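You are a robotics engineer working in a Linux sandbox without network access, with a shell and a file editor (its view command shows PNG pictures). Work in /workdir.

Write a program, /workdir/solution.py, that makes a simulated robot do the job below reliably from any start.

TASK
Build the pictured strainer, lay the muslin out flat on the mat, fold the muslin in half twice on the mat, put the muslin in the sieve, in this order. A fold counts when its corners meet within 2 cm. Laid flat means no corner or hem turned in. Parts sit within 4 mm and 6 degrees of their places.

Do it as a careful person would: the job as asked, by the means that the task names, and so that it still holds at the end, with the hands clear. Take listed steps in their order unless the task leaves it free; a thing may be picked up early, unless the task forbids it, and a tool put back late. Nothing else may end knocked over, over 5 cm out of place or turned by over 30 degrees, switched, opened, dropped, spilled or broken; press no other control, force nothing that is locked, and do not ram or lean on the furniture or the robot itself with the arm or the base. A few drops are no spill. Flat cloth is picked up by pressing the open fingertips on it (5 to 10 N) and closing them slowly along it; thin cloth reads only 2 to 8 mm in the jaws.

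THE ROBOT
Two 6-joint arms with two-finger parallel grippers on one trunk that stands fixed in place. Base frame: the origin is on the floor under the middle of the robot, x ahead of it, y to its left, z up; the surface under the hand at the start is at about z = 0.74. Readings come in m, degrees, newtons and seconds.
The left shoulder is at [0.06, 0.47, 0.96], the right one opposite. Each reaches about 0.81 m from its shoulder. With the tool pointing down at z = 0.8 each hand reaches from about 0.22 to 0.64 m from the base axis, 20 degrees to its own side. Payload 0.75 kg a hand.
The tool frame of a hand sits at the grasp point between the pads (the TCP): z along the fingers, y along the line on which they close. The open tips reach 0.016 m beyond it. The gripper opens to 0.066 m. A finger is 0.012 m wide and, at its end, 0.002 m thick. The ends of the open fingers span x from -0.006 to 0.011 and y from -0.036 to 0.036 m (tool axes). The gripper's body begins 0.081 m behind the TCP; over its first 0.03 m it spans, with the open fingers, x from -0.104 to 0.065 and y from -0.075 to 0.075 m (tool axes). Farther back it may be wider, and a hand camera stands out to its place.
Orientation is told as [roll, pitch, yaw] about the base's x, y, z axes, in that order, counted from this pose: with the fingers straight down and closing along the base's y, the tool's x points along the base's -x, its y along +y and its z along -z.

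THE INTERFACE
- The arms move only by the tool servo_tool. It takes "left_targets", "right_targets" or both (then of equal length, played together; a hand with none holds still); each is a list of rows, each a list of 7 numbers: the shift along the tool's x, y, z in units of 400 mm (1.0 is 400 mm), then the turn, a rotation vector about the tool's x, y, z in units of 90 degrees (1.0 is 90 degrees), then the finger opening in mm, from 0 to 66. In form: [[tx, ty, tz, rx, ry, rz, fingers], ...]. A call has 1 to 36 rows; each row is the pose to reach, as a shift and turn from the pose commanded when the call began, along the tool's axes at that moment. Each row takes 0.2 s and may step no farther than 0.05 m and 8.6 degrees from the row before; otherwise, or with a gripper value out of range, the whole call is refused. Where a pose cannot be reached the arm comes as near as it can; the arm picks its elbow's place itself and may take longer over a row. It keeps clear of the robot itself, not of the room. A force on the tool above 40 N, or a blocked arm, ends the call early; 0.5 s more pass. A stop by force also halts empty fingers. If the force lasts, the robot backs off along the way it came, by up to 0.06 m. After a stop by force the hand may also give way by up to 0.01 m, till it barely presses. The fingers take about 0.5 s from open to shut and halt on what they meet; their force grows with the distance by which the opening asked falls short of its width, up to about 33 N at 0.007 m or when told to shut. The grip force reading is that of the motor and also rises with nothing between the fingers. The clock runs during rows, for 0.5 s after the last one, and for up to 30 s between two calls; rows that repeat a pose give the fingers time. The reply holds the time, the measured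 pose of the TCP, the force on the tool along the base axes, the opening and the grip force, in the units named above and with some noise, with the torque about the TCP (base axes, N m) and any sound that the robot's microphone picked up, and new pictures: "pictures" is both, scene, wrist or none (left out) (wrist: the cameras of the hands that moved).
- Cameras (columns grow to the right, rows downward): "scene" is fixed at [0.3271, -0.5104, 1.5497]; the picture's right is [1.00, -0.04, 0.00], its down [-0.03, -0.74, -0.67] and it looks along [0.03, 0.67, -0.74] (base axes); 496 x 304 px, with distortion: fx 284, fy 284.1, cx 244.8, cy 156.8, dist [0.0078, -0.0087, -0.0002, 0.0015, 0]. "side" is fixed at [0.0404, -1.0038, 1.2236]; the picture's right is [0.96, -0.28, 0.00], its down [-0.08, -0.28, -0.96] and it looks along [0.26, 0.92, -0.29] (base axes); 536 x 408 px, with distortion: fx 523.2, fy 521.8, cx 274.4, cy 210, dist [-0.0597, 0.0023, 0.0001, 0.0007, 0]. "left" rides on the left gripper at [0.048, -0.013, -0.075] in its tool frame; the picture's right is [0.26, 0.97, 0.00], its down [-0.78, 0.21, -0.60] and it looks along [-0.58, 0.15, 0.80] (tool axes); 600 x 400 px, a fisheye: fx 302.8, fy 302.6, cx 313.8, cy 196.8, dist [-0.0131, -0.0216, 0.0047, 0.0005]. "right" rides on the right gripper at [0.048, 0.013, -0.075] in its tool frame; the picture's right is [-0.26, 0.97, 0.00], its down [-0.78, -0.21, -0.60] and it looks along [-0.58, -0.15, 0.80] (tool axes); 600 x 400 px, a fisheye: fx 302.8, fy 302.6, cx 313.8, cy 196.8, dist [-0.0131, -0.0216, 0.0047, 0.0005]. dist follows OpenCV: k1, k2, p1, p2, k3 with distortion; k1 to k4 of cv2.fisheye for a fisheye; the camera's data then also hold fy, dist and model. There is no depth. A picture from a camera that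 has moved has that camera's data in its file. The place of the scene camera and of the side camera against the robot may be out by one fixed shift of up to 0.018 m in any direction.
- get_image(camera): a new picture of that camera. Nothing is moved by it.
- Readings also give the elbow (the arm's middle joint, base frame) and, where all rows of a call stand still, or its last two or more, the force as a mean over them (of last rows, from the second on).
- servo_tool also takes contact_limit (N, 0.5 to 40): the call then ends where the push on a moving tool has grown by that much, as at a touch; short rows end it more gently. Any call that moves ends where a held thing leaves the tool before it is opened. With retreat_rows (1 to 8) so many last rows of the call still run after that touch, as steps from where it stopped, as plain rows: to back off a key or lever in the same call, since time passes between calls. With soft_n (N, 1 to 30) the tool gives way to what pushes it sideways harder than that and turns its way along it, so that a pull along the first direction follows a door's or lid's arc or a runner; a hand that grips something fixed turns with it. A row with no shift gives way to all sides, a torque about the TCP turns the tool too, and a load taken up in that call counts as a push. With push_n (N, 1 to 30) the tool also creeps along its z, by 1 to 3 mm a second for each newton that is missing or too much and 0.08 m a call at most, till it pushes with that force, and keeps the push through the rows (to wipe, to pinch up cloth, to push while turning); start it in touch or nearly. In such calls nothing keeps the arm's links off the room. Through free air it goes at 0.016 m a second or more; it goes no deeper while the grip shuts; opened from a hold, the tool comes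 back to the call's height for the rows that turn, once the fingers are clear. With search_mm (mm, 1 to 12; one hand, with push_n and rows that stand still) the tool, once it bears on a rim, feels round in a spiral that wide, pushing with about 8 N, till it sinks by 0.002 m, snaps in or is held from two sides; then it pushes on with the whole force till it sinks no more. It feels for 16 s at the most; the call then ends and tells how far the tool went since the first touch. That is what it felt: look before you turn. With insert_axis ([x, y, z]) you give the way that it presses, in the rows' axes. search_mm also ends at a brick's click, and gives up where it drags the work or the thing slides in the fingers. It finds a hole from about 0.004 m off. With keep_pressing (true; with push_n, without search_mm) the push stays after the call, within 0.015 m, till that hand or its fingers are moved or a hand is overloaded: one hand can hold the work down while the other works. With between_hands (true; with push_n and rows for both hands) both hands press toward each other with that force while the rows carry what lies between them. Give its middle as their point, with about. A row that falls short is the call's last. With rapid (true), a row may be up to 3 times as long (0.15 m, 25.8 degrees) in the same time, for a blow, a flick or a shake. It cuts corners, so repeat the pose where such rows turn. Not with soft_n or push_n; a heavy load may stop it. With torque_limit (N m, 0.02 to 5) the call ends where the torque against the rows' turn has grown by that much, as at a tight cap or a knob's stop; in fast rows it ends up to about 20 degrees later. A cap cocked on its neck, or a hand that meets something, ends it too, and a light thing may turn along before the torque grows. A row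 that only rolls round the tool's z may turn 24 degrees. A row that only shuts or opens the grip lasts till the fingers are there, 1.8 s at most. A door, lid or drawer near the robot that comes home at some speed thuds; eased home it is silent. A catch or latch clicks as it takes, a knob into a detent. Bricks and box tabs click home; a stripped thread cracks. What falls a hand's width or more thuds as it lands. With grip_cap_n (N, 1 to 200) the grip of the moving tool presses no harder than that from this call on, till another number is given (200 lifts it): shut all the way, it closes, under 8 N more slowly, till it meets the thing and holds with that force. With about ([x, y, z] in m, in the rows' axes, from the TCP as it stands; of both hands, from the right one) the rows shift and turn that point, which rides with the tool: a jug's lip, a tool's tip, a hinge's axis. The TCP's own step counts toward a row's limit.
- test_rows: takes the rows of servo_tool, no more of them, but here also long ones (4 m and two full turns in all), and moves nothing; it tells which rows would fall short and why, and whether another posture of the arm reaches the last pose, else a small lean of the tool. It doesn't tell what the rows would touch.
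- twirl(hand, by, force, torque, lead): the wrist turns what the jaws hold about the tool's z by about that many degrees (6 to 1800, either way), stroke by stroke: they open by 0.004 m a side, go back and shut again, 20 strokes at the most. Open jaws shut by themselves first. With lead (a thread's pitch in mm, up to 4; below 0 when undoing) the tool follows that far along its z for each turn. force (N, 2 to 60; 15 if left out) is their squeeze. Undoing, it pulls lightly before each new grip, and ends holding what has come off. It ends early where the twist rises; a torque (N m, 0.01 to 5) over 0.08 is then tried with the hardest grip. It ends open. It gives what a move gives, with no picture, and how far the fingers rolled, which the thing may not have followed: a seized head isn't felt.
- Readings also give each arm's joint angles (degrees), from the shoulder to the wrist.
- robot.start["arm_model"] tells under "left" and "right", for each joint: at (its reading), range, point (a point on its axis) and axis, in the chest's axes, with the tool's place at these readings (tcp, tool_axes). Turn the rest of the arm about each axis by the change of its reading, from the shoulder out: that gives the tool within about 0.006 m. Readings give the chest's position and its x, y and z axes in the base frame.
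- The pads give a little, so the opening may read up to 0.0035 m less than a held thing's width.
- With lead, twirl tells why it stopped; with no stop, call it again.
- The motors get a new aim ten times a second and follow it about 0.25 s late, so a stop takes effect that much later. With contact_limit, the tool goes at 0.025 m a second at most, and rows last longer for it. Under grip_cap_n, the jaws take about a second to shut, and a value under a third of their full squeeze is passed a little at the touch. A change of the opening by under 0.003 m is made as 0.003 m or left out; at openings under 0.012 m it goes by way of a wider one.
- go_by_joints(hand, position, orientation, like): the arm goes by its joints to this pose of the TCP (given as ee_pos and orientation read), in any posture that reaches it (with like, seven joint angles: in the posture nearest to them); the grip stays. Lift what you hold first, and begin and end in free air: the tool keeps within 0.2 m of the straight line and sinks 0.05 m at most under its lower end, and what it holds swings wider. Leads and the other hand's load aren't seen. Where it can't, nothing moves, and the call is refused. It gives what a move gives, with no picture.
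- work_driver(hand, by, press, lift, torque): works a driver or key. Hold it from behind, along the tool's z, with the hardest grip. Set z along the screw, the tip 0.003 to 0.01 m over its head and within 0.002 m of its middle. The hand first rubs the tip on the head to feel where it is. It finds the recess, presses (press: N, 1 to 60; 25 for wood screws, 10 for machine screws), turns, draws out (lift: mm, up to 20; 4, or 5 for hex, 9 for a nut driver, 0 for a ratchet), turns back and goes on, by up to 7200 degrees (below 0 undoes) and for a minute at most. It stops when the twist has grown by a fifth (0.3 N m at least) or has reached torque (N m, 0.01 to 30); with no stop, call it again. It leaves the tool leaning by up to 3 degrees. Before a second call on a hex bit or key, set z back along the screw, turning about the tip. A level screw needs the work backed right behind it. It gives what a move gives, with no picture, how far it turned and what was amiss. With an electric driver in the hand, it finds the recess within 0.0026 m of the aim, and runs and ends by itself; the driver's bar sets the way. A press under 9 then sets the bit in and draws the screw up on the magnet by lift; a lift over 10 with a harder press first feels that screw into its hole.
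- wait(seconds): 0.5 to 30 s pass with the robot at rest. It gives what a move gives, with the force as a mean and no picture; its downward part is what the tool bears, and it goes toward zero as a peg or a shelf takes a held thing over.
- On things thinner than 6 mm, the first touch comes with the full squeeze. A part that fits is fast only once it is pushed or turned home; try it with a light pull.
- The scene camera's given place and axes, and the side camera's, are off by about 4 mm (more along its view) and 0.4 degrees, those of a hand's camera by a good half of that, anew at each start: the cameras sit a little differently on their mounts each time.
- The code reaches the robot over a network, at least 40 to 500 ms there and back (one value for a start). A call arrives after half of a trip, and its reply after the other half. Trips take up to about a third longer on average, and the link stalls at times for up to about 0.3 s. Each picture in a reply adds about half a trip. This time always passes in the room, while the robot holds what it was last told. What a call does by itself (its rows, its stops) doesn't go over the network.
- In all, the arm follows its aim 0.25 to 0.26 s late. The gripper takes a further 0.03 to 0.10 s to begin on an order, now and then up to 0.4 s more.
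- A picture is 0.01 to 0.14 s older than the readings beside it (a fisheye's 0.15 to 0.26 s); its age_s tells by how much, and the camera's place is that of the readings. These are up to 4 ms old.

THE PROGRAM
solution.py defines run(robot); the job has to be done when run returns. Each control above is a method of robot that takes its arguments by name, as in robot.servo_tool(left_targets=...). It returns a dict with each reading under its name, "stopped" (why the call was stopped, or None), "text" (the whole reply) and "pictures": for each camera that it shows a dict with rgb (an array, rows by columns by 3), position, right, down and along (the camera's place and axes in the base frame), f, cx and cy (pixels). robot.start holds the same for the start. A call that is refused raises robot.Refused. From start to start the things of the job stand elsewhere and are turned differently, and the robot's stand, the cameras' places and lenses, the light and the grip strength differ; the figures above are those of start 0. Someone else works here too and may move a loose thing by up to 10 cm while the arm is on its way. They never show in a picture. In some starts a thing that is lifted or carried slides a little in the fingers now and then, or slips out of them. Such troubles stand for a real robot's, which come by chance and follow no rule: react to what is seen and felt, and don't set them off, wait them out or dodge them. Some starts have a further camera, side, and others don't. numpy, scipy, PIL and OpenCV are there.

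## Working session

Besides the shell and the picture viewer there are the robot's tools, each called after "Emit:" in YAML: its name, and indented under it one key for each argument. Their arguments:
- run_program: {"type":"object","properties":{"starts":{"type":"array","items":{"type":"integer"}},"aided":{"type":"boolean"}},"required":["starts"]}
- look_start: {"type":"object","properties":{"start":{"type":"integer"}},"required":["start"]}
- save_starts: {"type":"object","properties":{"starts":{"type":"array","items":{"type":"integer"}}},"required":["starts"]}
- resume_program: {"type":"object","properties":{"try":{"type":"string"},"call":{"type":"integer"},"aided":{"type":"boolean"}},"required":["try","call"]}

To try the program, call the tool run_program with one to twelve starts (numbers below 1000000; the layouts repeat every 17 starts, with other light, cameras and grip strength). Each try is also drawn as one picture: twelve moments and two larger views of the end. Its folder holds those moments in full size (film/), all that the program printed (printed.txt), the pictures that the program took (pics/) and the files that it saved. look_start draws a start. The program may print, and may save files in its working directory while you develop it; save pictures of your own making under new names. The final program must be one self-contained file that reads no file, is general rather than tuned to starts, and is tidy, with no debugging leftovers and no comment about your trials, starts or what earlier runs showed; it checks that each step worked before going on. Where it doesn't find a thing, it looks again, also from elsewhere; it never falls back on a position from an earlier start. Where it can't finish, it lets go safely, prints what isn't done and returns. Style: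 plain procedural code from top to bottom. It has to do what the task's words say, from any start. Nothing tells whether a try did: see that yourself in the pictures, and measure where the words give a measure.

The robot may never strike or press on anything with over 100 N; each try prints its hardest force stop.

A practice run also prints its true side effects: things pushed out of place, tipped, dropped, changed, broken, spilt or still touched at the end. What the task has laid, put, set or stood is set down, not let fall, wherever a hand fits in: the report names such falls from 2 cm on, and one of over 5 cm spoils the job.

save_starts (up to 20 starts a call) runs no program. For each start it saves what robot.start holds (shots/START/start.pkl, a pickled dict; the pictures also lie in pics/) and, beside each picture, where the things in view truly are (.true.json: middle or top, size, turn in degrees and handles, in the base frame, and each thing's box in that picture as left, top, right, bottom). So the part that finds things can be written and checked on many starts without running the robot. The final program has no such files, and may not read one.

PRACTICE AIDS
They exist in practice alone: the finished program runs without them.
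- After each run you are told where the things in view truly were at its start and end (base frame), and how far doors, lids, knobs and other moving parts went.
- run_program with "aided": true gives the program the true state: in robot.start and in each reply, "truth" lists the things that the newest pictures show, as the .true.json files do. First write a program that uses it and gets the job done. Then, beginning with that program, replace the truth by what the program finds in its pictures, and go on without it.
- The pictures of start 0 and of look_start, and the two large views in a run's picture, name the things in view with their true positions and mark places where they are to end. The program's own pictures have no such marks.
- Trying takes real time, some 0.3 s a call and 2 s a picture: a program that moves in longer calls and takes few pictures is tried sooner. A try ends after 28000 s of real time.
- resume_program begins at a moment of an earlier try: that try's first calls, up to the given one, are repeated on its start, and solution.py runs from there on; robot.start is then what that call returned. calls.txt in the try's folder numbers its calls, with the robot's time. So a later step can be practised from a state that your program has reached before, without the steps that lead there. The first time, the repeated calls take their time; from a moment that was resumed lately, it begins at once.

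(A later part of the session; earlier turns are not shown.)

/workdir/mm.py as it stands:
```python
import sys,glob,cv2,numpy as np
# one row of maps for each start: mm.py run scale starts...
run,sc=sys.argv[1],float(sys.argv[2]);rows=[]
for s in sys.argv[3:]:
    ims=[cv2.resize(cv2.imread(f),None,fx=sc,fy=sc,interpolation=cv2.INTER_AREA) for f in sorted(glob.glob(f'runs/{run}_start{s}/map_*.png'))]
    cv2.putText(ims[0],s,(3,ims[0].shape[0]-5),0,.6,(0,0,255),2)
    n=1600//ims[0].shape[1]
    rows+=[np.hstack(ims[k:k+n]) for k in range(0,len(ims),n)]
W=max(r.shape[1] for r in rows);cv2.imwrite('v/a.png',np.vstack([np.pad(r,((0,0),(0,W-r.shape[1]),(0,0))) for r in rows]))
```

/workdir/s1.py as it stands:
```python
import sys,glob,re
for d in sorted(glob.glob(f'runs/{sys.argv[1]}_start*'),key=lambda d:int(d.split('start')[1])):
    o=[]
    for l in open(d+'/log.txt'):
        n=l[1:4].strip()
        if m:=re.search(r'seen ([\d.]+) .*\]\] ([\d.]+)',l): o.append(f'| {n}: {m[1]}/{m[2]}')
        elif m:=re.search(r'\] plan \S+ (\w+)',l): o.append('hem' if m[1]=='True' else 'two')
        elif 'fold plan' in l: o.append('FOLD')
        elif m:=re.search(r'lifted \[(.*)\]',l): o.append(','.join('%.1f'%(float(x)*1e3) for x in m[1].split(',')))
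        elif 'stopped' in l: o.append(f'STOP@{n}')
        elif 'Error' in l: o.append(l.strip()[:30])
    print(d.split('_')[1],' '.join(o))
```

Emit:
run_program:
  starts: [0,1,2,3,4,5,6,7,8,9,10,11]
  aided: true

```text
start 0: the program ran to its end; ended at 379 s after 121 calls; force stops 0; side effects: none; picture: runs/015_start0/film.png
truly, at the start (base frame, m): strainer base middle [0.333, 0.348, 0.748], turned -89.0 degrees; drip dish middle [0.591, 0.543, 0.76], turned -85.0 degrees; catch can middle [0.506, 0.571, 0.774], turned -85.0 degrees; strainer post middle [0.512, 0.687, 0.81], turned -85.0 degrees; strainer post middle [0.516, 0.642, 0.81], turned -85.0 degrees; strainer post middle [0.571, 0.692, 0.81], turned -85.0 degrees; strainer post middle [0.575, 0.647, 0.81], turned -85.0 degrees; tin hopper middle [0.332, 0.662, 0.784], turned -89.0 degrees; sieve middle [0.544, 0.368, 0.757], turned -97.0 degrees; muslin middle [0.555, -0.253, 0.754], its own corners [[0.544, -0.183, 0.741], [0.49, -0.228, 0.741], [0.584, -0.291, 0.767], [0.629, -0.221, 0.741]], 22% lying open; mat top [0.409, 0.009, 0.744], turned -74.0 degrees; sieve top [0.544, 0.368, 0.744], turned -97.0 degrees; mat middle [0.409, 0.009, 0.742], turned -74.0 degrees; hopper board middle [0.332, 0.662, 0.772], turned -89.0 degrees; leg board middle [0.549, 0.605, 0.75], turned -85.0 degrees
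truly, at the end (base frame, m): strainer base middle [0.333, 0.348, 0.748], turned -89.0 degrees; drip dish middle [0.591, 0.543, 0.76], turned -85.0 degrees; catch can middle [0.506, 0.571, 0.774], turned -85.0 degrees; strainer post middle [0.512, 0.687, 0.81], turned -85.0 degrees; strainer post middle [0.516, 0.642, 0.81], turned -85.0 degrees; strainer post middle [0.571, 0.692, 0.81], turned -85.0 degrees; strainer post middle [0.575, 0.647, 0.81], turned -85.0 degrees; tin hopper middle [0.332, 0.662, 0.784], turned -89.0 degrees; sieve middle [0.544, 0.368, 0.757], turned -97.0 degrees; muslin middle [0.43, -0.017, 0.747], its own corners [[0.568, -0.117, 0.753], [0.527, 0.114, 0.757], [0.295, 0.086, 0.745], [0.338, -0.152, 0.746]], 93% lying open; mat top [0.409, 0.009, 0.744], turned -74.0 degrees; sieve top [0.544, 0.368, 0.744], turned -97.0 degrees; mat middle [0.409, 0.009, 0.742], turned -74.0 degrees
wall 1356 cpu 6 [121 378.9] quad 0.0092 [0.2456 0.2288 0.2372 0.2425]

start 1: the program ran to its end; ended at 312 s after 88 calls; force stops 0; side effects: none; picture: runs/015_start1/film.png
truly, at the start (base frame, m): strainer base middle [0.338, 0.353, 0.748], turned -87.0 degrees; drip dish middle [0.583, 0.548, 0.76], turned -91.0 degrees; catch can middle [0.502, 0.585, 0.774], turned -91.0 degrees; strainer post middle [0.521, 0.7, 0.81], turned -91.0 degrees; strainer post middle [0.52, 0.655, 0.81], turned -91.0 degrees; strainer post middle [0.581, 0.699, 0.81], turned -91.0 degrees; strainer post middle [0.58, 0.654, 0.81], turned -91.0 degrees; tin hopper middle [0.335, 0.661, 0.784], turned -85.0 degrees; sieve middle [0.57, 0.355, 0.757], turned -97.0 degrees; muslin middle [0.555, -0.253, 0.754], its own corners [[0.544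, -0.183, 0.741], [0.49, -0.228, 0.741], [0.584, -0.291, 0.767], [0.629, -0.221, 0.741]], 22% lying open; mat top [0.404, 0.049, 0.744], turned -87.0 degrees; sieve top [0.57, 0.355, 0.744], turned -97.0 degrees; mat middle [0.404, 0.049, 0.742], turned -87.0 degrees; hopper board middle [0.335, 0.661, 0.772], turned -85.0 degrees; leg board middle [0.549, 0.614, 0.75], turned -91.0 degrees
truly, at the end (base frame, m): strainer base middle [0.338, 0.353, 0.748], turned -87.0 degrees; drip dish middle [0.583, 0.548, 0.76], turned -91.0 degrees; catch can middle [0.502, 0.585, 0.774], turned -91.0 degrees; strainer post middle [0.521, 0.7, 0.81], turned -91.0 degrees; strainer post middle [0.52, 0.655, 0.81], turned -91.0 degrees; strainer post middle [0.581, 0.699, 0.81], turned -91.0 degrees; strainer post middle [0.58, 0.654, 0.81], turned -91.0 degrees; tin hopper middle [0.335, 0.661, 0.784], turned -85.0 degrees; sieve middle [0.57, 0.355, 0.757], turned -97.0 degrees; muslin middle [0.402, 0.007, 0.747], its own corners [[0.507, 0.136, 0.754], [0.283, 0.104, 0.745], [0.29, -0.083, 0.746], [0.512, -0.092, 0.744]], 87% lying open; mat top [0.404, 0.049, 0.744], turned -87.0 degrees; sieve top [0.57, 0.355, 0.744], turned -97.0 degrees; mat middle [0.404, 0.049, 0.742], turned -87.0 degrees
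wall 1155 cpu 7 [ 88 311.9] quad 0.0166 [0.253  0.2095 0.236  0.2266]

start 2: the program ran to its end; ended at 323 s after 94 calls; force stops 0; side effects: none; picture: runs/015_start2/film.png
truly, at the start (base frame, m): strainer base middle [0.298, 0.404, 0.748], turned -93.0 degrees; drip dish middle [0.596, 0.55, 0.76], turned -85.0 degrees; catch can middle [0.511, 0.578, 0.774], turned -85.0 degrees; strainer post middle [0.517, 0.694, 0.81], turned -85.0 degrees; strainer post middle [0.521, 0.649, 0.81], turned -85.0 degrees; strainer post middle [0.577, 0.699, 0.81], turned -85.0 degrees; strainer post middle [0.581, 0.654, 0.81], turned -85.0 degrees; tin hopper middle [0.342, 0.697, 0.784], turned -93.0 degrees; sieve middle [0.535, 0.376, 0.757], turned -98.0 degrees; muslin middle [0.555, -0.253, 0.754], its own corners [[0.544, -0.183, 0.741], [0.49, -0.228, 0.741], [0.584, -0.291, 0.767], [0.629, -0.221, 0.741]], 22% lying open; mat top [0.41, 0.046, 0.744], turned -109.0 degrees; sieve top [0.535, 0.376, 0.744], turned -98.0 degrees; mat middle [0.41, 0.046, 0.742], turned -109.0 degrees; hopper board middle [0.342, 0.697, 0.772], turned -93.0 degrees; yellow t-shirt middle [0.542, 0.881, 0.773], its own corners (two of the hem, then the upper outer ends) [[0.557, 0.925, 0.741], [0.562, 0.87, 0.741], [0.561, 0.782, 0.741], [0.491, 0.926, 0.741]], the middle of its top edge [0.54, 0.851, 0.797], 19% lying open
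truly, at the end (base frame, m): strainer base middle [0.298, 0.404, 0.748], turned -93.0 degrees; drip dish middle [0.596, 0.55, 0.76], turned -85.0 degrees; catch can middle [0.511, 0.578, 0.774], turned -85.0 degrees; strainer post middle [0.517, 0.694, 0.81], turned -85.0 degrees; strainer post middle [0.521, 0.649, 0.81], turned -85.0 degrees; strainer post middle [0.577, 0.699, 0.81], turned -85.0 degrees; strainer post middle [0.581, 0.654, 0.81], turned -85.0 degrees; tin hopper middle [0.342, 0.697, 0.784], turned -93.0 degrees; sieve middle [0.535, 0.376, 0.757], turned -98.0 degrees; muslin middle [0.415, 0.048, 0.749], its own corners [[0.493, -0.063, 0.745], [0.283, -0.029, 0.747], [0.336, 0.194, 0.745], [0.525, 0.079, 0.745]], 83% lying open; mat top [0.41, 0.046, 0.744], turned -109.0 degrees; sieve top [0.535, 0.376, 0.744], turned -98.0 degrees; mat middle [0.41, 0.046, 0.742], turned -109.0 degrees
wall 1173 cpu 6 [ 94 322.5] quad 0.0132 [0.2146 0.2378 0.2069 0.2486]

start 3: the program ran to its end; ended at 191 s after 58 calls; force stops 0; side effects: none; picture: runs/015_start3/film.png
truly, at the start (base frame, m): strainer base middle [0.322, 0.379, 0.748], turned -101.0 degrees; drip dish middle [0.576, 0.545, 0.76], turned -90.0 degrees; catch can middle [0.494, 0.58, 0.774], turned -90.0 degrees; strainer post middle [0.51, 0.695, 0.81], turned -90.0 degrees; strainer post middle [0.51, 0.65, 0.81], turned -90.0 degrees; strainer post middle [0.57, 0.695, 0.81], turned -90.0 degrees; strainer post middle [0.57, 0.65, 0.81], turned -90.0 degrees; tin hopper middle [0.322, 0.697, 0.784], turned -91.0 degrees; sieve middle [0.553, 0.385, 0.757], turned -94.0 degrees; muslin middle [0.555, -0.253, 0.754], its own corners [[0.544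, -0.183, 0.741], [0.49, -0.228, 0.741], [0.584, -0.291, 0.767], [0.629, -0.221, 0.741]], 22% lying open; mat top [0.428, 0.028, 0.744], turned -97.0 degrees; sieve top [0.553, 0.385, 0.744], turned -94.0 degrees; mat middle [0.428, 0.028, 0.742], turned -97.0 degrees; hopper board middle [0.322, 0.697, 0.772], turned -91.0 degrees; leg board middle [0.54, 0.61, 0.75], turned -90.0 degrees
truly, at the end (base frame, m): strainer base middle [0.322, 0.379, 0.748], turned -101.0 degrees; drip dish middle [0.576, 0.545, 0.76], turned -90.0 degrees; catch can middle [0.494, 0.58, 0.774], turned -90.0 degrees; strainer post middle [0.51, 0.695, 0.81], turned -90.0 degrees; strainer post middle [0.51, 0.65, 0.81], turned -90.0 degrees; strainer post middle [0.57, 0.695, 0.81], turned -90.0 degrees; strainer post middle [0.57, 0.65, 0.81], turned -90.0 degrees; tin hopper middle [0.322, 0.697, 0.784], turned -91.0 degrees; sieve middle [0.553, 0.385, 0.757], turned -94.0 degrees; muslin middle [0.5, -0.022, 0.747], its own corners [[0.536, -0.141, 0.756], [0.563, 0.052, 0.764], [0.573, 0.082, 0.745], [0.511, -0.145, 0.748]], 52% lying open; mat top [0.428, 0.028, 0.744], turned -97.0 degrees; sieve top [0.553, 0.385, 0.744], turned -94.0 degrees; mat middle [0.428, 0.028, 0.742], turned -97.0 degrees
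t recent call last):
  File "solution.py", line 1424, in run
    try: _run(_Rec(robot))
         ~~~~^^^^^^^^^^^^^
  File "solution.py", line 1394, in run
    fold(w, plan_fold(w, cloth, corners, both))
    ~~~~^^^^^^^^^^^^^^^^^^^^^^^^^^^^^^^^^^^^^^^
  File "solution.py", line 1298, in fold
    if hand not in routes:
       ^^^^^^^^^^^^^^^^^^
TypeError: argument of type 'NoneType' is not iterable

wall 662 cpu 4 
  File "solution.py", line 1298, in fold
    if hand not in routes:
       ^^^^^^^^^^^^^^^^^^
TypeError: argument of type 'NoneType' is not iterable

start 4: the program ran to its end; ended at 306 s after 89 calls; force stops 0; side effects: none; picture: runs/015_start4/film.png
truly, at the start (base frame, m): strainer base middle [0.309, 0.37, 0.748], turned -89.0 degrees; drip dish middle [0.579, 0.554, 0.76], turned -90.0 degrees; catch can middle [0.497, 0.589, 0.774], turned -90.0 degrees; strainer post middle [0.513, 0.704, 0.81], turned -90.0 degrees; strainer post middle [0.513, 0.659, 0.81], turned -90.0 degrees; strainer post middle [0.573, 0.704, 0.81], turned -90.0 degrees; strainer post middle [0.573, 0.659, 0.81], turned -90.0 degrees; tin hopper middle [0.344, 0.689, 0.784], turned -92.0 degrees; sieve middle [0.535, 0.37, 0.757], turned -85.0 degrees; muslin middle [0.555, -0.253, 0.754], its own corners [[0.544, -0.183, 0.741], [0.49, -0.228, 0.741], [0.584, -0.291, 0.767], [0.629, -0.221, 0.741]], 22% lying open; mat top [0.417, 0.051, 0.744], turned -101.0 degrees; sieve top [0.535, 0.37, 0.744], turned -85.0 degrees; mat middle [0.417, 0.051, 0.742], turned -101.0 degrees; leg board middle [0.543, 0.619, 0.75], turned -90.0 degrees; hopper board middle [0.344, 0.689, 0.772], turned -92.0 degrees
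truly, at the end (base frame, m): strainer base middle [0.309, 0.37, 0.748], turned -89.0 degrees; drip dish middle [0.579, 0.554, 0.76], turned -90.0 degrees; catch can middle [0.497, 0.589, 0.774], turned -90.0 degrees; strainer post middle [0.513, 0.704, 0.81], turned -90.0 degrees; strainer post middle [0.513, 0.659, 0.81], turned -90.0 degrees; strainer post middle [0.573, 0.704, 0.81], turned -90.0 degrees; strainer post middle [0.573, 0.659, 0.81], turned -90.0 degrees; tin hopper middle [0.344, 0.689, 0.784], turned -92.0 degrees; sieve middle [0.535, 0.37, 0.757], turned -85.0 degrees; muslin middle [0.34, 0.063, 0.75], its own corners [[0.449, 0.061, 0.745], [0.338, 0.172, 0.766], [0.429, 0.015, 0.756], [0.273, -0.051, 0.75]], 43% lying open; mat top [0.417, 0.051, 0.744], turned -101.0 degrees; sieve top [0.535, 0.37, 0.744], turned -85.0 degrees; mat middle [0.417, 0.051, 0.742], turned -101.0 degrees
truly, parts that move: gift box right back ear turns from 90 (shut) to 0 (open) degrees: 0 at the start, 0 to 0 on the way, 0 at the end
wall 1266 cpu 7 [ 89 306.1] quad 0.0231 [0.2834 0.1926 0.0816 0.1583]

start 5: the program ran to its end; ended at 283 s after 88 calls; force stops 0; side effects: none; picture: runs/015_start5/film.png
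truly, at the start (base frame, m): strainer base middle [0.332, 0.385, 0.748], turned -89.0 degrees; drip dish middle [0.584, 0.542, 0.76], turned -94.0 degrees; catch can middle [0.504, 0.583, 0.774], turned -94.0 degrees; strainer post middle [0.528, 0.697, 0.81], turned -94.0 degrees; strainer post middle [0.525, 0.652, 0.81], turned -94.0 degrees; strainer post middle [0.588, 0.692, 0.81], turned -94.0 degrees; strainer post middle [0.585, 0.647, 0.81], turned -94.0 degrees; tin hopper middle [0.314, 0.655, 0.784], turned -90.0 degrees; sieve middle [0.532, 0.363, 0.757], turned -87.0 degrees; muslin middle [0.555, -0.253, 0.754], its own corners [[0.544, -0.183, 0.741], [0.49, -0.228, 0.741], [0.584, -0.291, 0.767], [0.629, -0.221, 0.741]], 22% lying open; mat top [0.396, 0.011, 0.744], turned -77.0 degrees; sieve top [0.532, 0.363, 0.744], turned -87.0 degrees; mat middle [0.396, 0.011, 0.742], turned -77.0 degrees; hopper board middle [0.314, 0.655, 0.772], turned -90.0 degrees; yellow t-shirt middle [0.542, 0.881, 0.773], its own corners (two of the hem, then the upper outer ends) [[0.557, 0.925, 0.741], [0.562, 0.87, 0.741], [0.561, 0.782, 0.741], [0.491, 0.926, 0.741]], the middle of its top edge [0.54, 0.851, 0.797], 19% lying open
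truly, at the end (base frame, m): strainer base middle [0.332, 0.385, 0.748], turned -89.0 degrees; drip dish middle [0.584, 0.542, 0.76], turned -94.0 degrees; catch can middle [0.504, 0.583, 0.774], turned -94.0 degrees; strainer post middle [0.528, 0.697, 0.81], turned -94.0 degrees; strainer post middle [0.525, 0.652, 0.81], turned -94.0 degrees; strainer post middle [0.588, 0.692, 0.81], turned -94.0 degrees; strainer post middle [0.585, 0.647, 0.81], turned -94.0 degrees; tin hopper middle [0.314, 0.655, 0.784], turned -90.0 degrees; sieve middle [0.532, 0.363, 0.757], turned -87.0 degrees; muslin middle [0.345, 0.027, 0.753], its own corners [[0.302, -0.012, 0.762], [0.327, 0.073, 0.745], [0.301, 0.067, 0.757], [0.338, 0.058, 0.754]], 23% lying open; mat top [0.396, 0.011, 0.744], turned -77.0 degrees; sieve top [0.532, 0.363, 0.744], turned -87.0 degrees; mat middle [0.396, 0.011, 0.742], turned -77.0 degrees
wall 1063 cpu 5 [ 88 282.9] quad 0.0119 [0.1263 0.1233 0.1152 0.1011]

start 6: the program ran to its end; ended at 365 s after 105 calls; force stops 0; side effects: none; picture: runs/015_start6/film.png
truly, at the start (base frame, m): strainer base middle [0.317, 0.357, 0.748], turned -92.0 degrees; drip dish middle [0.571, 0.547, 0.76], turned -94.0 degrees; catch can middle [0.492, 0.589, 0.774], turned -94.0 degrees; strainer post middle [0.517, 0.702, 0.81], turned -94.0 degrees; strainer post middle [0.513, 0.657, 0.81], turned -94.0 degrees; strainer post middle [0.577, 0.697, 0.81], turned -94.0 degrees; strainer post middle [0.573, 0.653, 0.81], turned -94.0 degrees; tin hopper middle [0.335, 0.638, 0.784], turned -90.0 degrees; sieve middle [0.534, 0.366, 0.757], turned -75.0 degrees; muslin middle [0.555, -0.253, 0.754], its own corners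 [[0.544, -0.183, 0.741], [0.49, -0.228, 0.741], [0.584, -0.291, 0.767], [0.629, -0.221, 0.741]], 22% lying open; mat top [0.397, 0.057, 0.744], turned -89.0 degrees; sieve top [0.534, 0.366, 0.744], turned -75.0 degrees; mat middle [0.397, 0.057, 0.742], turned -89.0 degrees; hopper board middle [0.335, 0.638, 0.772], turned -90.0 degrees; leg board middle [0.54, 0.615, 0.75], turned -94.0 degrees
truly, at the end (base frame, m): strainer base middle [0.317, 0.357, 0.748], turned -92.0 degrees; drip dish middle [0.571, 0.547, 0.76], turned -94.0 degrees; catch can middle [0.492, 0.589, 0.774], turned -94.0 degrees; strainer post middle [0.517, 0.702, 0.81], turned -94.0 degrees; strainer post middle [0.513, 0.657, 0.81], turned -94.0 degrees; strainer post middle [0.577, 0.697, 0.81], turned -94.0 degrees; strainer post middle [0.573, 0.653, 0.81], turned -94.0 degrees; tin hopper middle [0.335, 0.638, 0.784], turned -90.0 degrees; sieve middle [0.534, 0.366, 0.757], turned -75.0 degrees; muslin middle [0.475, -0.008, 0.752], its own corners [[0.486, -0.087, 0.746], [0.529, 0.043, 0.752], [0.519, -0.066, 0.745], [0.528, -0.045, 0.757]], 30% lying open; mat top [0.397, 0.057, 0.744], turned -89.0 degrees; sieve top [0.534, 0.366, 0.744], turned -75.0 degrees; mat middle [0.397, 0.057, 0.742], turned -89.0 degrees
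wall 1238 cpu 7 [105 364.4] quad 0.0181 [0.1526 0.0954 0.1171 0.2014]

start 7: the program ran to its end; ended at 371 s after 108 calls; force stops 0; side effects: none; picture: runs/015_start7/film.png
truly, at the start (base frame, m): strainer base middle [0.304, 0.397, 0.748], turned -94.0 degrees; drip dish middle [0.576, 0.545, 0.76], turned -90.0 degrees; catch can middle [0.494, 0.58, 0.774], turned -90.0 degrees; strainer post middle [0.51, 0.695, 0.81], turned -90.0 degrees; strainer post middle [0.51, 0.65, 0.81], turned -90.0 degrees; strainer post middle [0.57, 0.695, 0.81], turned -90.0 degrees; strainer post middle [0.57, 0.65, 0.81], turned -90.0 degrees; tin hopper middle [0.308, 0.692, 0.784], turned -86.0 degrees; sieve middle [0.514, 0.369, 0.757], turned -96.0 degrees; muslin middle [0.555, -0.253, 0.754], its own corners [[0.544, -0.183, 0.741], [0.49, -0.228, 0.741], [0.584, -0.291, 0.767], [0.629, -0.221, 0.741]], 22% lying open; mat top [0.42, 0.081, 0.744], turned -88.0 degrees; sieve top [0.514, 0.369, 0.744], turned -96.0 degrees; mat middle [0.42, 0.081, 0.742], turned -88.0 degrees; hopper board middle [0.308, 0.692, 0.772], turned -86.0 degrees; leg board middle [0.54, 0.61, 0.75], turned -90.0 degrees
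truly, at the end (base frame, m): strainer base middle [0.304, 0.397, 0.748], turned -94.0 degrees; drip dish middle [0.576, 0.545, 0.76], turned -90.0 degrees; catch can middle [0.494, 0.58, 0.774], turned -90.0 degrees; strainer post middle [0.51, 0.695, 0.81], turned -90.0 degrees; strainer post middle [0.51, 0.65, 0.81], turned -90.0 degrees; strainer post middle [0.57, 0.695, 0.81], turned -90.0 degrees; strainer post middle [0.57, 0.65, 0.81], turned -90.0 degrees; tin hopper middle [0.308, 0.692, 0.784], turned -86.0 degrees; sieve middle [0.514, 0.369, 0.757], turned -96.0 degrees; muslin middle [0.503, 0.001, 0.752], its own corners [[0.511, -0.045, 0.774], [0.517, -0.04, 0.746], [0.543, -0.034, 0.756], [0.515, -0.026, 0.744]], 24% lying open; mat top [0.42, 0.081, 0.744], turned -88.0 degrees; sieve top [0.514, 0.369, 0.744], turned -96.0 degrees; mat middle [0.42, 0.081, 0.742], turned -88.0 degrees
wall 1299 cpu 7 [108 370.5] quad 0.0157 [0.1425 0.1298 0.1066 0.1451]

start 8: the program ran to its end; ended at 236 s after 72 calls; force stops 0; side effects: muslin is still touched; picture: runs/015_start8/film.png
truly, at the start (base frame, m): strainer base middle [0.311, 0.392, 0.748], turned -99.0 degrees; drip dish middle [0.596, 0.557, 0.76], turned -85.0 degrees; catch can middle [0.511, 0.585, 0.774], turned -85.0 degrees; strainer post middle [0.518, 0.701, 0.81], turned -85.0 degrees; strainer post middle [0.522, 0.656, 0.81], turned -85.0 degrees; strainer post middle [0.578, 0.706, 0.81], turned -85.0 degrees; strainer post middle [0.582, 0.661, 0.81], turned -85.0 degrees; tin hopper middle [0.318, 0.679, 0.784], turned -96.0 degrees; sieve middle [0.545, 0.365, 0.757], turned -104.0 degrees; muslin middle [0.555, -0.253, 0.754], its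 own corners [[0.544, -0.183, 0.741], [0.49, -0.228, 0.741], [0.584, -0.291, 0.767], [0.629, -0.221, 0.741]], 22% lying open; mat top [0.381, 0.051, 0.744], turned -83.0 degrees; sieve top [0.545, 0.365, 0.744], turned -104.0 degrees; mat middle [0.381, 0.051, 0.742], turned -83.0 degrees; hopper board middle [0.318, 0.679, 0.772], turned -96.0 degrees; yellow t-shirt middle [0.542, 0.881, 0.773], its own corners (two of the hem, then the upper outer ends) [[0.557, 0.925, 0.741], [0.562, 0.87, 0.741], [0.561, 0.782, 0.741], [0.491, 0.926, 0.741]], the middle of its top edge [0.54, 0.851, 0.797], 19% lying open
truly, at the end (base frame, m): strainer base middle [0.311, 0.392, 0.748], turned -99.0 degrees; drip dish middle [0.596, 0.557, 0.76], turned -85.0 degrees; catch can middle [0.511, 0.585, 0.774], turned -85.0 degrees; strainer post middle [0.518, 0.701, 0.81], turned -85.0 degrees; strainer post middle [0.522, 0.656, 0.81], turned -85.0 degrees; strainer post middle [0.578, 0.706, 0.81], turned -85.0 degrees; strainer post middle [0.582, 0.661, 0.81], turned -85.0 degrees; tin hopper middle [0.318, 0.679, 0.784], turned -96.0 degrees; sieve middle [0.545, 0.365, 0.757], turned -104.0 degrees; muslin middle [0.362, 0.04, 0.766], its own corners [[0.351, -0.098, 0.745], [0.385, 0.083, 0.76], [0.335, 0.105, 0.745], [0.447, -0.005, 0.757]], 37% lying open; mat top [0.381, 0.051, 0.744], turned -83.0 degrees; sieve top [0.545, 0.365, 0.744], turned -104.0 degrees; mat middle [0.381, 0.051, 0.742], turned -83.0 degrees; leaflet middle [0.827, 0.248, 0.873], turned -78.0 degrees
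^^^^^^^^^^^^^^^^^^^^^^^^^^^^^^^^^^^^^^^^^^^^^
  File "solution.py", line 1413, in call
    try: r = getattr(s.r, name)(**k)
             ~~~~~~~~~~~~~~~~~~^^^^^
    return self._answer()
           ~~~~~~~~~~~~^^
Refused: it found no way there; nothing moved

wall 1016 cpu 5 ~~~~~~~~~~~~^^
Refused: it found no way there; nothing moved

start 9: the program ran to its end; ended at 314 s after 95 calls; force stops 0; side effects: none; picture: runs/015_start9/film.png
truly, at the start (base frame, m): strainer base middle [0.334, 0.371, 0.748], turned -91.0 degrees; drip dish middle [0.575, 0.546, 0.76], turned -89.0 degrees; catch can middle [0.492, 0.58, 0.774], turned -89.0 degrees; strainer post middle [0.507, 0.695, 0.81], turned -89.0 degrees; strainer post middle [0.507, 0.65, 0.81], turned -89.0 degrees; strainer post middle [0.567, 0.696, 0.81], turned -89.0 degrees; strainer post middle [0.567, 0.651, 0.81], turned -89.0 degrees; tin hopper middle [0.324, 0.645, 0.784], turned -79.0 degrees; sieve middle [0.54, 0.351, 0.757], turned -93.0 degrees; muslin middle [0.555, -0.253, 0.754], its own corners [[0.544, -0.183, 0.741], [0.49, -0.228, 0.741], [0.584, -0.291, 0.767], [0.629, -0.221, 0.741]], 22% lying open; mat top [0.424, 0.059, 0.744], turned -97.0 degrees; sieve top [0.54, 0.351, 0.744], turned -93.0 degrees; mat middle [0.424, 0.059, 0.742], turned -97.0 degrees; hopper board middle [0.324, 0.645, 0.772], turned -79.0 degrees; yellow t-shirt middle [0.542, 0.881, 0.773], its own corners (two of the hem, then the upper outer ends) [[0.557, 0.925, 0.741], [0.562, 0.87, 0.741], [0.561, 0.782, 0.741], [0.491, 0.926, 0.741]], the middle of its top edge [0.54, 0.851, 0.797], 19% lying open
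truly, at the end (base frame, m): strainer base middle [0.334, 0.371, 0.748], turned -91.0 degrees; drip dish middle [0.575, 0.546, 0.76], turned -89.0 degrees; catch can middle [0.492, 0.58, 0.774], turned -89.0 degrees; strainer post middle [0.507, 0.695, 0.81], turned -89.0 degrees; strainer post middle [0.507, 0.65, 0.81], turned -89.0 degrees; strainer post middle [0.567, 0.696, 0.81], turned -89.0 degrees; strainer post middle [0.567, 0.651, 0.81], turned -89.0 degrees; tin hopper middle [0.324, 0.645, 0.784], turned -79.0 degrees; sieve middle [0.54, 0.351, 0.757], turned -93.0 degrees; muslin middle [0.331, 0.006, 0.752], its own corners [[0.263, -0.049, 0.748], [0.278, 0.075, 0.75], [0.285, -0.061, 0.746], [0.297, -0.025, 0.755]], 30% lying open; mat top [0.425, 0.06, 0.744], turned -97.0 degrees; sieve top [0.54, 0.351, 0.744], turned -93.0 degrees; mat middle [0.425, 0.06, 0.742], turned -97.0 degrees
wall 1153 cpu 7 [ 95 314.0] quad 0.0151 [0.1691 0.1308 0.1093 0.1415]

start 10: the program ran to its end; ended at 299 s after 80 calls; force stops 0; side effects: none; picture: runs/015_start10/film.png
truly, at the start (base frame, m): strainer base middle [0.316, 0.353, 0.748], turned -96.0 degrees; drip dish middle [0.576, 0.545, 0.76], turned -90.0 degrees; catch can middle [0.494, 0.58, 0.774], turned -90.0 degrees; strainer post middle [0.51, 0.695, 0.81], turned -90.0 degrees; strainer post middle [0.51, 0.65, 0.81], turned -90.0 degrees; strainer post middle [0.57, 0.695, 0.81], turned -90.0 degrees; strainer post middle [0.57, 0.65, 0.81], turned -90.0 degrees; tin hopper middle [0.343, 0.636, 0.784], turned -88.0 degrees; sieve middle [0.588, 0.359, 0.757], turned -87.0 degrees; muslin middle [0.555, -0.253, 0.754], its own corners [[0.544, -0.183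, 0.741], [0.49, -0.228, 0.741], [0.584, -0.291, 0.767], [0.629, -0.221, 0.741]], 22% lying open; mat top [0.388, 0.019, 0.744], turned -101.0 degrees; sieve top [0.588, 0.359, 0.744], turned -87.0 degrees; mat middle [0.388, 0.019, 0.742], turned -101.0 degrees; hopper board middle [0.343, 0.636, 0.772], turned -88.0 degrees; leg board middle [0.54, 0.61, 0.75], turned -90.0 degrees
truly, at the end (base frame, m): strainer base middle [0.316, 0.353, 0.748], turned -96.0 degrees; drip dish middle [0.576, 0.545, 0.76], turned -90.0 degrees; catch can middle [0.494, 0.58, 0.774], turned -90.0 degrees; strainer post middle [0.51, 0.695, 0.81], turned -90.0 degrees; strainer post middle [0.51, 0.65, 0.81], turned -90.0 degrees; strainer post middle [0.57, 0.695, 0.81], turned -90.0 degrees; strainer post middle [0.57, 0.65, 0.81], turned -90.0 degrees; tin hopper middle [0.343, 0.636, 0.784], turned -88.0 degrees; sieve middle [0.588, 0.359, 0.757], turned -87.0 degrees; muslin middle [0.309, -0.06, 0.752], its own corners [[0.278, -0.082, 0.745], [0.28, -0.071, 0.747], [0.272, -0.141, 0.749], [0.26, -0.102, 0.778]], 24% lying open; mat top [0.388, 0.019, 0.744], turned -101.0 degrees; sieve top [0.588, 0.359, 0.744], turned -87.0 degrees; mat middle [0.388, 0.019, 0.742], turned -101.0 degrees
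wall 1101 cpu 7 [ 80 298.3] quad 0.0076 [0.1497 0.0989 0.1206 0.1161]

start 11: the program ran to its end; ended at 334 s after 93 calls; force stops 0; side effects: none; picture: runs/015_start11/film.png
truly, at the start (base frame, m): strainer base middle [0.317, 0.344, 0.748], turned -87.0 degrees; drip dish middle [0.597, 0.551, 0.76], turned -85.0 degrees; catch can middle [0.512, 0.578, 0.774], turned -85.0 degrees; strainer post middle [0.517, 0.694, 0.81], turned -85.0 degrees; strainer post middle [0.521, 0.649, 0.81], turned -85.0 degrees; strainer post middle [0.577, 0.7, 0.81], turned -85.0 degrees; strainer post middle [0.581, 0.655, 0.81], turned -85.0 degrees; tin hopper middle [0.341, 0.636, 0.784], turned -94.0 degrees; sieve middle [0.539, 0.364, 0.757], turned -79.0 degrees; muslin middle [0.555, -0.253, 0.754], its own corners [[0.544, -0.183, 0.741], [0.49, -0.228, 0.741], [0.584, -0.291, 0.767], [0.629, -0.221, 0.741]], 22% lying open; mat top [0.423, 0.035, 0.744], turned -88.0 degrees; sieve top [0.539, 0.364, 0.744], turned -79.0 degrees; mat middle [0.423, 0.035, 0.742], turned -88.0 degrees; hopper board middle [0.341, 0.636, 0.772], turned -94.0 degrees; yellow t-shirt middle [0.542, 0.881, 0.773], its own corners (two of the hem, then the upper outer ends) [[0.557, 0.925, 0.741], [0.561, 0.87, 0.741], [0.561, 0.782, 0.741], [0.49, 0.926, 0.741]], the middle of its top edge [0.54, 0.851, 0.797], 19% lying open
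truly, at the end (base frame, m): strainer base middle [0.317, 0.344, 0.748], turned -87.0 degrees; drip dish middle [0.597, 0.551, 0.76], turned -85.0 degrees; catch can middle [0.512, 0.578, 0.774], turned -85.0 degrees; strainer post middle [0.517, 0.694, 0.81], turned -85.0 degrees; strainer post middle [0.521, 0.649, 0.81], turned -85.0 degrees; strainer post middle [0.577, 0.7, 0.81], turned -85.0 degrees; strainer post middle [0.581, 0.655, 0.81], turned -85.0 degrees; tin hopper middle [0.341, 0.636, 0.784], turned -94.0 degrees; sieve middle [0.539, 0.364, 0.757], turned -79.0 degrees; muslin middle [0.382, 0.023, 0.749], its own corners [[0.503, 0.026, 0.757], [0.35, -0.126, 0.743], [0.46, 0.027, 0.745], [0.351, 0.153, 0.744]], 55% lying open; mat top [0.423, 0.036, 0.744], turned -88.0 degrees; sieve top [0.539, 0.364, 0.744], turned -79.0 degrees; mat middle [0.423, 0.036, 0.742], turned -88.0 degrees
wall 1300 cpu 6 [ 93 334.1] quad 0.045 [0.1714 0.2098 0.2731 0.2816]
```

```bash
cd /workdir; python3 s1.py 015; python3 mm.py 015 .48 0 1 2 3 4 5
```

```text
Traceback (most recent call last):
  File "/workdir/s1.py", line 9, in <module>
    elif m:=re.search(r'lifted \[(.*)\]',l): o.append(','.join('%.1f'%(float(x)*1e3) for x in m[1].split(',')))
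                                                      ~~~~~~~~^^^^^^^^^^^^^^^^^^^^^^^^^^^^^^^^^^^^^^^^^^^^^^^^
  File "/workdir/s1.py", line 9, in <genexpr>
    elif m:=re.search(r'lifted \[(.*)\]',l): o.append(','.join('%.1f'%(float(x)*1e3) for x in m[1].split(',')))
                                                                       ~~~~~^^^
ValueError: could not convert string to float: '0.002] [33.2'
```

View /workdir/v/a.png

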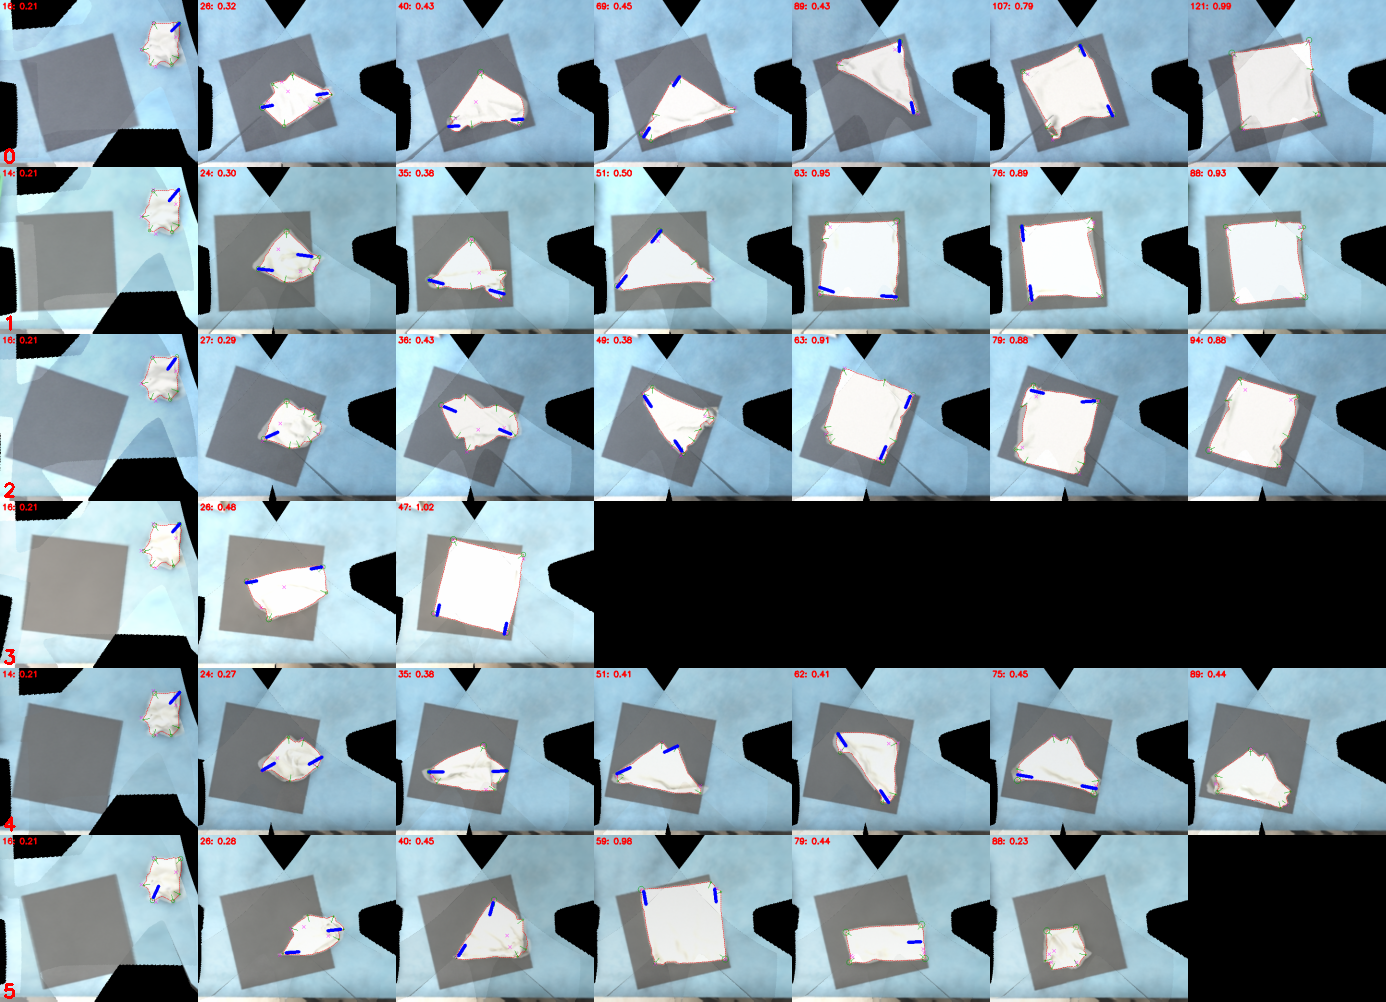

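```bash
cd /workdir && sed -i 's/lifted \\\[(\.\*)\\\]/lifted \\[(.*?)\\]/' s1.py; python3 s1.py 015; python3 mm.py 015 .48 6 7 8 9 10 11
```

```text
start0 | 15: 0.21/0.22 2.0 | 26: 0.32/0.33 two 1.8,1.5 | 40: 0.43/0.43 hem STOP@45 1.8,0.0 2.5 | 69: 0.45/0.45 hem STOP@74 1.1,0.0 1.5,2.8 | 89: 0.43/0.44 hem STOP@94 1.8,0.0 1.3 | 107: 0.79/0.76 hem 1.8,1.4 | 121: 0.99/0.93
start1 | 13: 0.21/0.22 3.2 | 24: 0.30/0.31 two 2.8,2.0 | 35: 0.38/0.38 two 2.7,1.7 | 51: 0.50/0.49 hem 2.9,2.0 | 63: 0.95/0.89 hem 2.1,1.8 | 76: 0.89/0.85 hem 2.0,2.0 | 88: 0.93/0.87
start2 | 15: 0.21/0.22 3.5 | 26: 0.29/0.3 1.8 | 36: 0.43/0.42 two 1.8,2.3 | 49: 0.38/0.38 two STOP@53 2.3,2.0 | 63: 0.91/0.86 hem STOP@68 1.7,1.6 | 79: 0.88/0.82 hem STOP@83 1.8,2.2 | 94: 0.88/0.83
start3 | 15: 0.21/0.22 2.2 | 26: 0.48/0.47 hem STOP@31 0.0,1.8 1.5 | 47: 1.02/0.96 FOLD 2.0,1.8 | 58: 0.56/0.52 TypeError: argument of type 'N
start4 | 13: 0.21/0.22 2.4 | 24: 0.27/0.29 two 1.6,3.5 | 35: 0.38/0.38 two 1.9,2.2 | 51: 0.41/0.41 two 1.6,3.5 | 62: 0.41/0.42 two 2.2,1.6 | 75: 0.45/0.46 hem 2.7,3.8 | 89: 0.44/0.43
start5 | 15: 0.21/0.22 4.2 | 26: 0.28/0.26 two STOP@30 1.6,3.8 | 40: 0.45/0.43 hem STOP@44 1.9,2.2 | 59: 0.98/0.93 FOLD STOP@64 1.6,0.0 1.6 | 78: 0.44/0.43 FOLD 8.0 | 88: 0.23/0.23
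start6 | 13: 0.21/0.22 2.2 | 24: 0.35/0.35 two 2.2,2.5 | 38: 0.56/0.53 two 0.0,2.9 1.8 | 59: 0.59/0.59 hem 2.5,2.2 | 72: 0.92/0.87 hem 1.8,2.9 | 84: 1.00/0.94 FOLD 2.5,1.4 | 95: 0.54/0.51 FOLD 1.4 | 105: 0.31/0.3
start7 | 15: 0.20/0.22 2.9 | 26: 0.32/0.31 two 2.9,3.2 | 37: 0.33/0.3 hem 1.3,7.0 | 59: 0.63/0.58 two 1.7,1.7 | 71: 0.95/0.9 hem 2.3,3.2 | 82: 1.00/0.92 FOLD 0.0,1.7 1.5 | 98: 0.45/0.41 FOLD 3.0 | 108: 0.28/0.24
start8 | 15: 0.21/0.22 3.2 | 26: 0.28/0.28 2.3 | 37: 0.26/0.26 two 1.8,1.4 | 48: 0.48/0.47 two STOP@52 2.2,2.0 | 65: 0.38/0.39 two STOP@69 2.0,1.7
start9 | 15: 0.21/0.22 2.3 | 26: 0.35/0.35 hem 1.6,2.3 | 42: 0.51/0.48 hem 2.1,1.6 | 53: 0.62/0.6 hem STOP@58 1.6,0.0 STOP@64 2.1 | 74: 0.98/0.93 FOLD 1.6,1.6 | 85: 0.53/0.5 FOLD 6.4 | 95: 0.32/0.3
start10 | 14: 0.21/0.22 3.9 | 25: 0.28/0.25 two 1.6,2.3 | 37: 0.47/0.46 two 2.0,2.3 | 48: 0.85/0.79 hem 2.7,1.6 | 59: 0.95/0.89 FOLD 1.6,2.0 | 70: 0.43/0.41 FOLD 2.3 | 80: 0.24/0.24
start11 | 10: 0.09/0.22 3.9 | 21: 0.30/0.29 two 1.5,3.9 | 32: 0.32/0.34 two STOP@36 2.1,1.5 | 47: 0.60/0.58 two 1.8,1.5 | 61: 0.42/0.42 hem 0.0,1.8 2.0 | 77: 0.81/0.76 two STOP@81 2.2,2.7 | 93: 0.56/0.55
```

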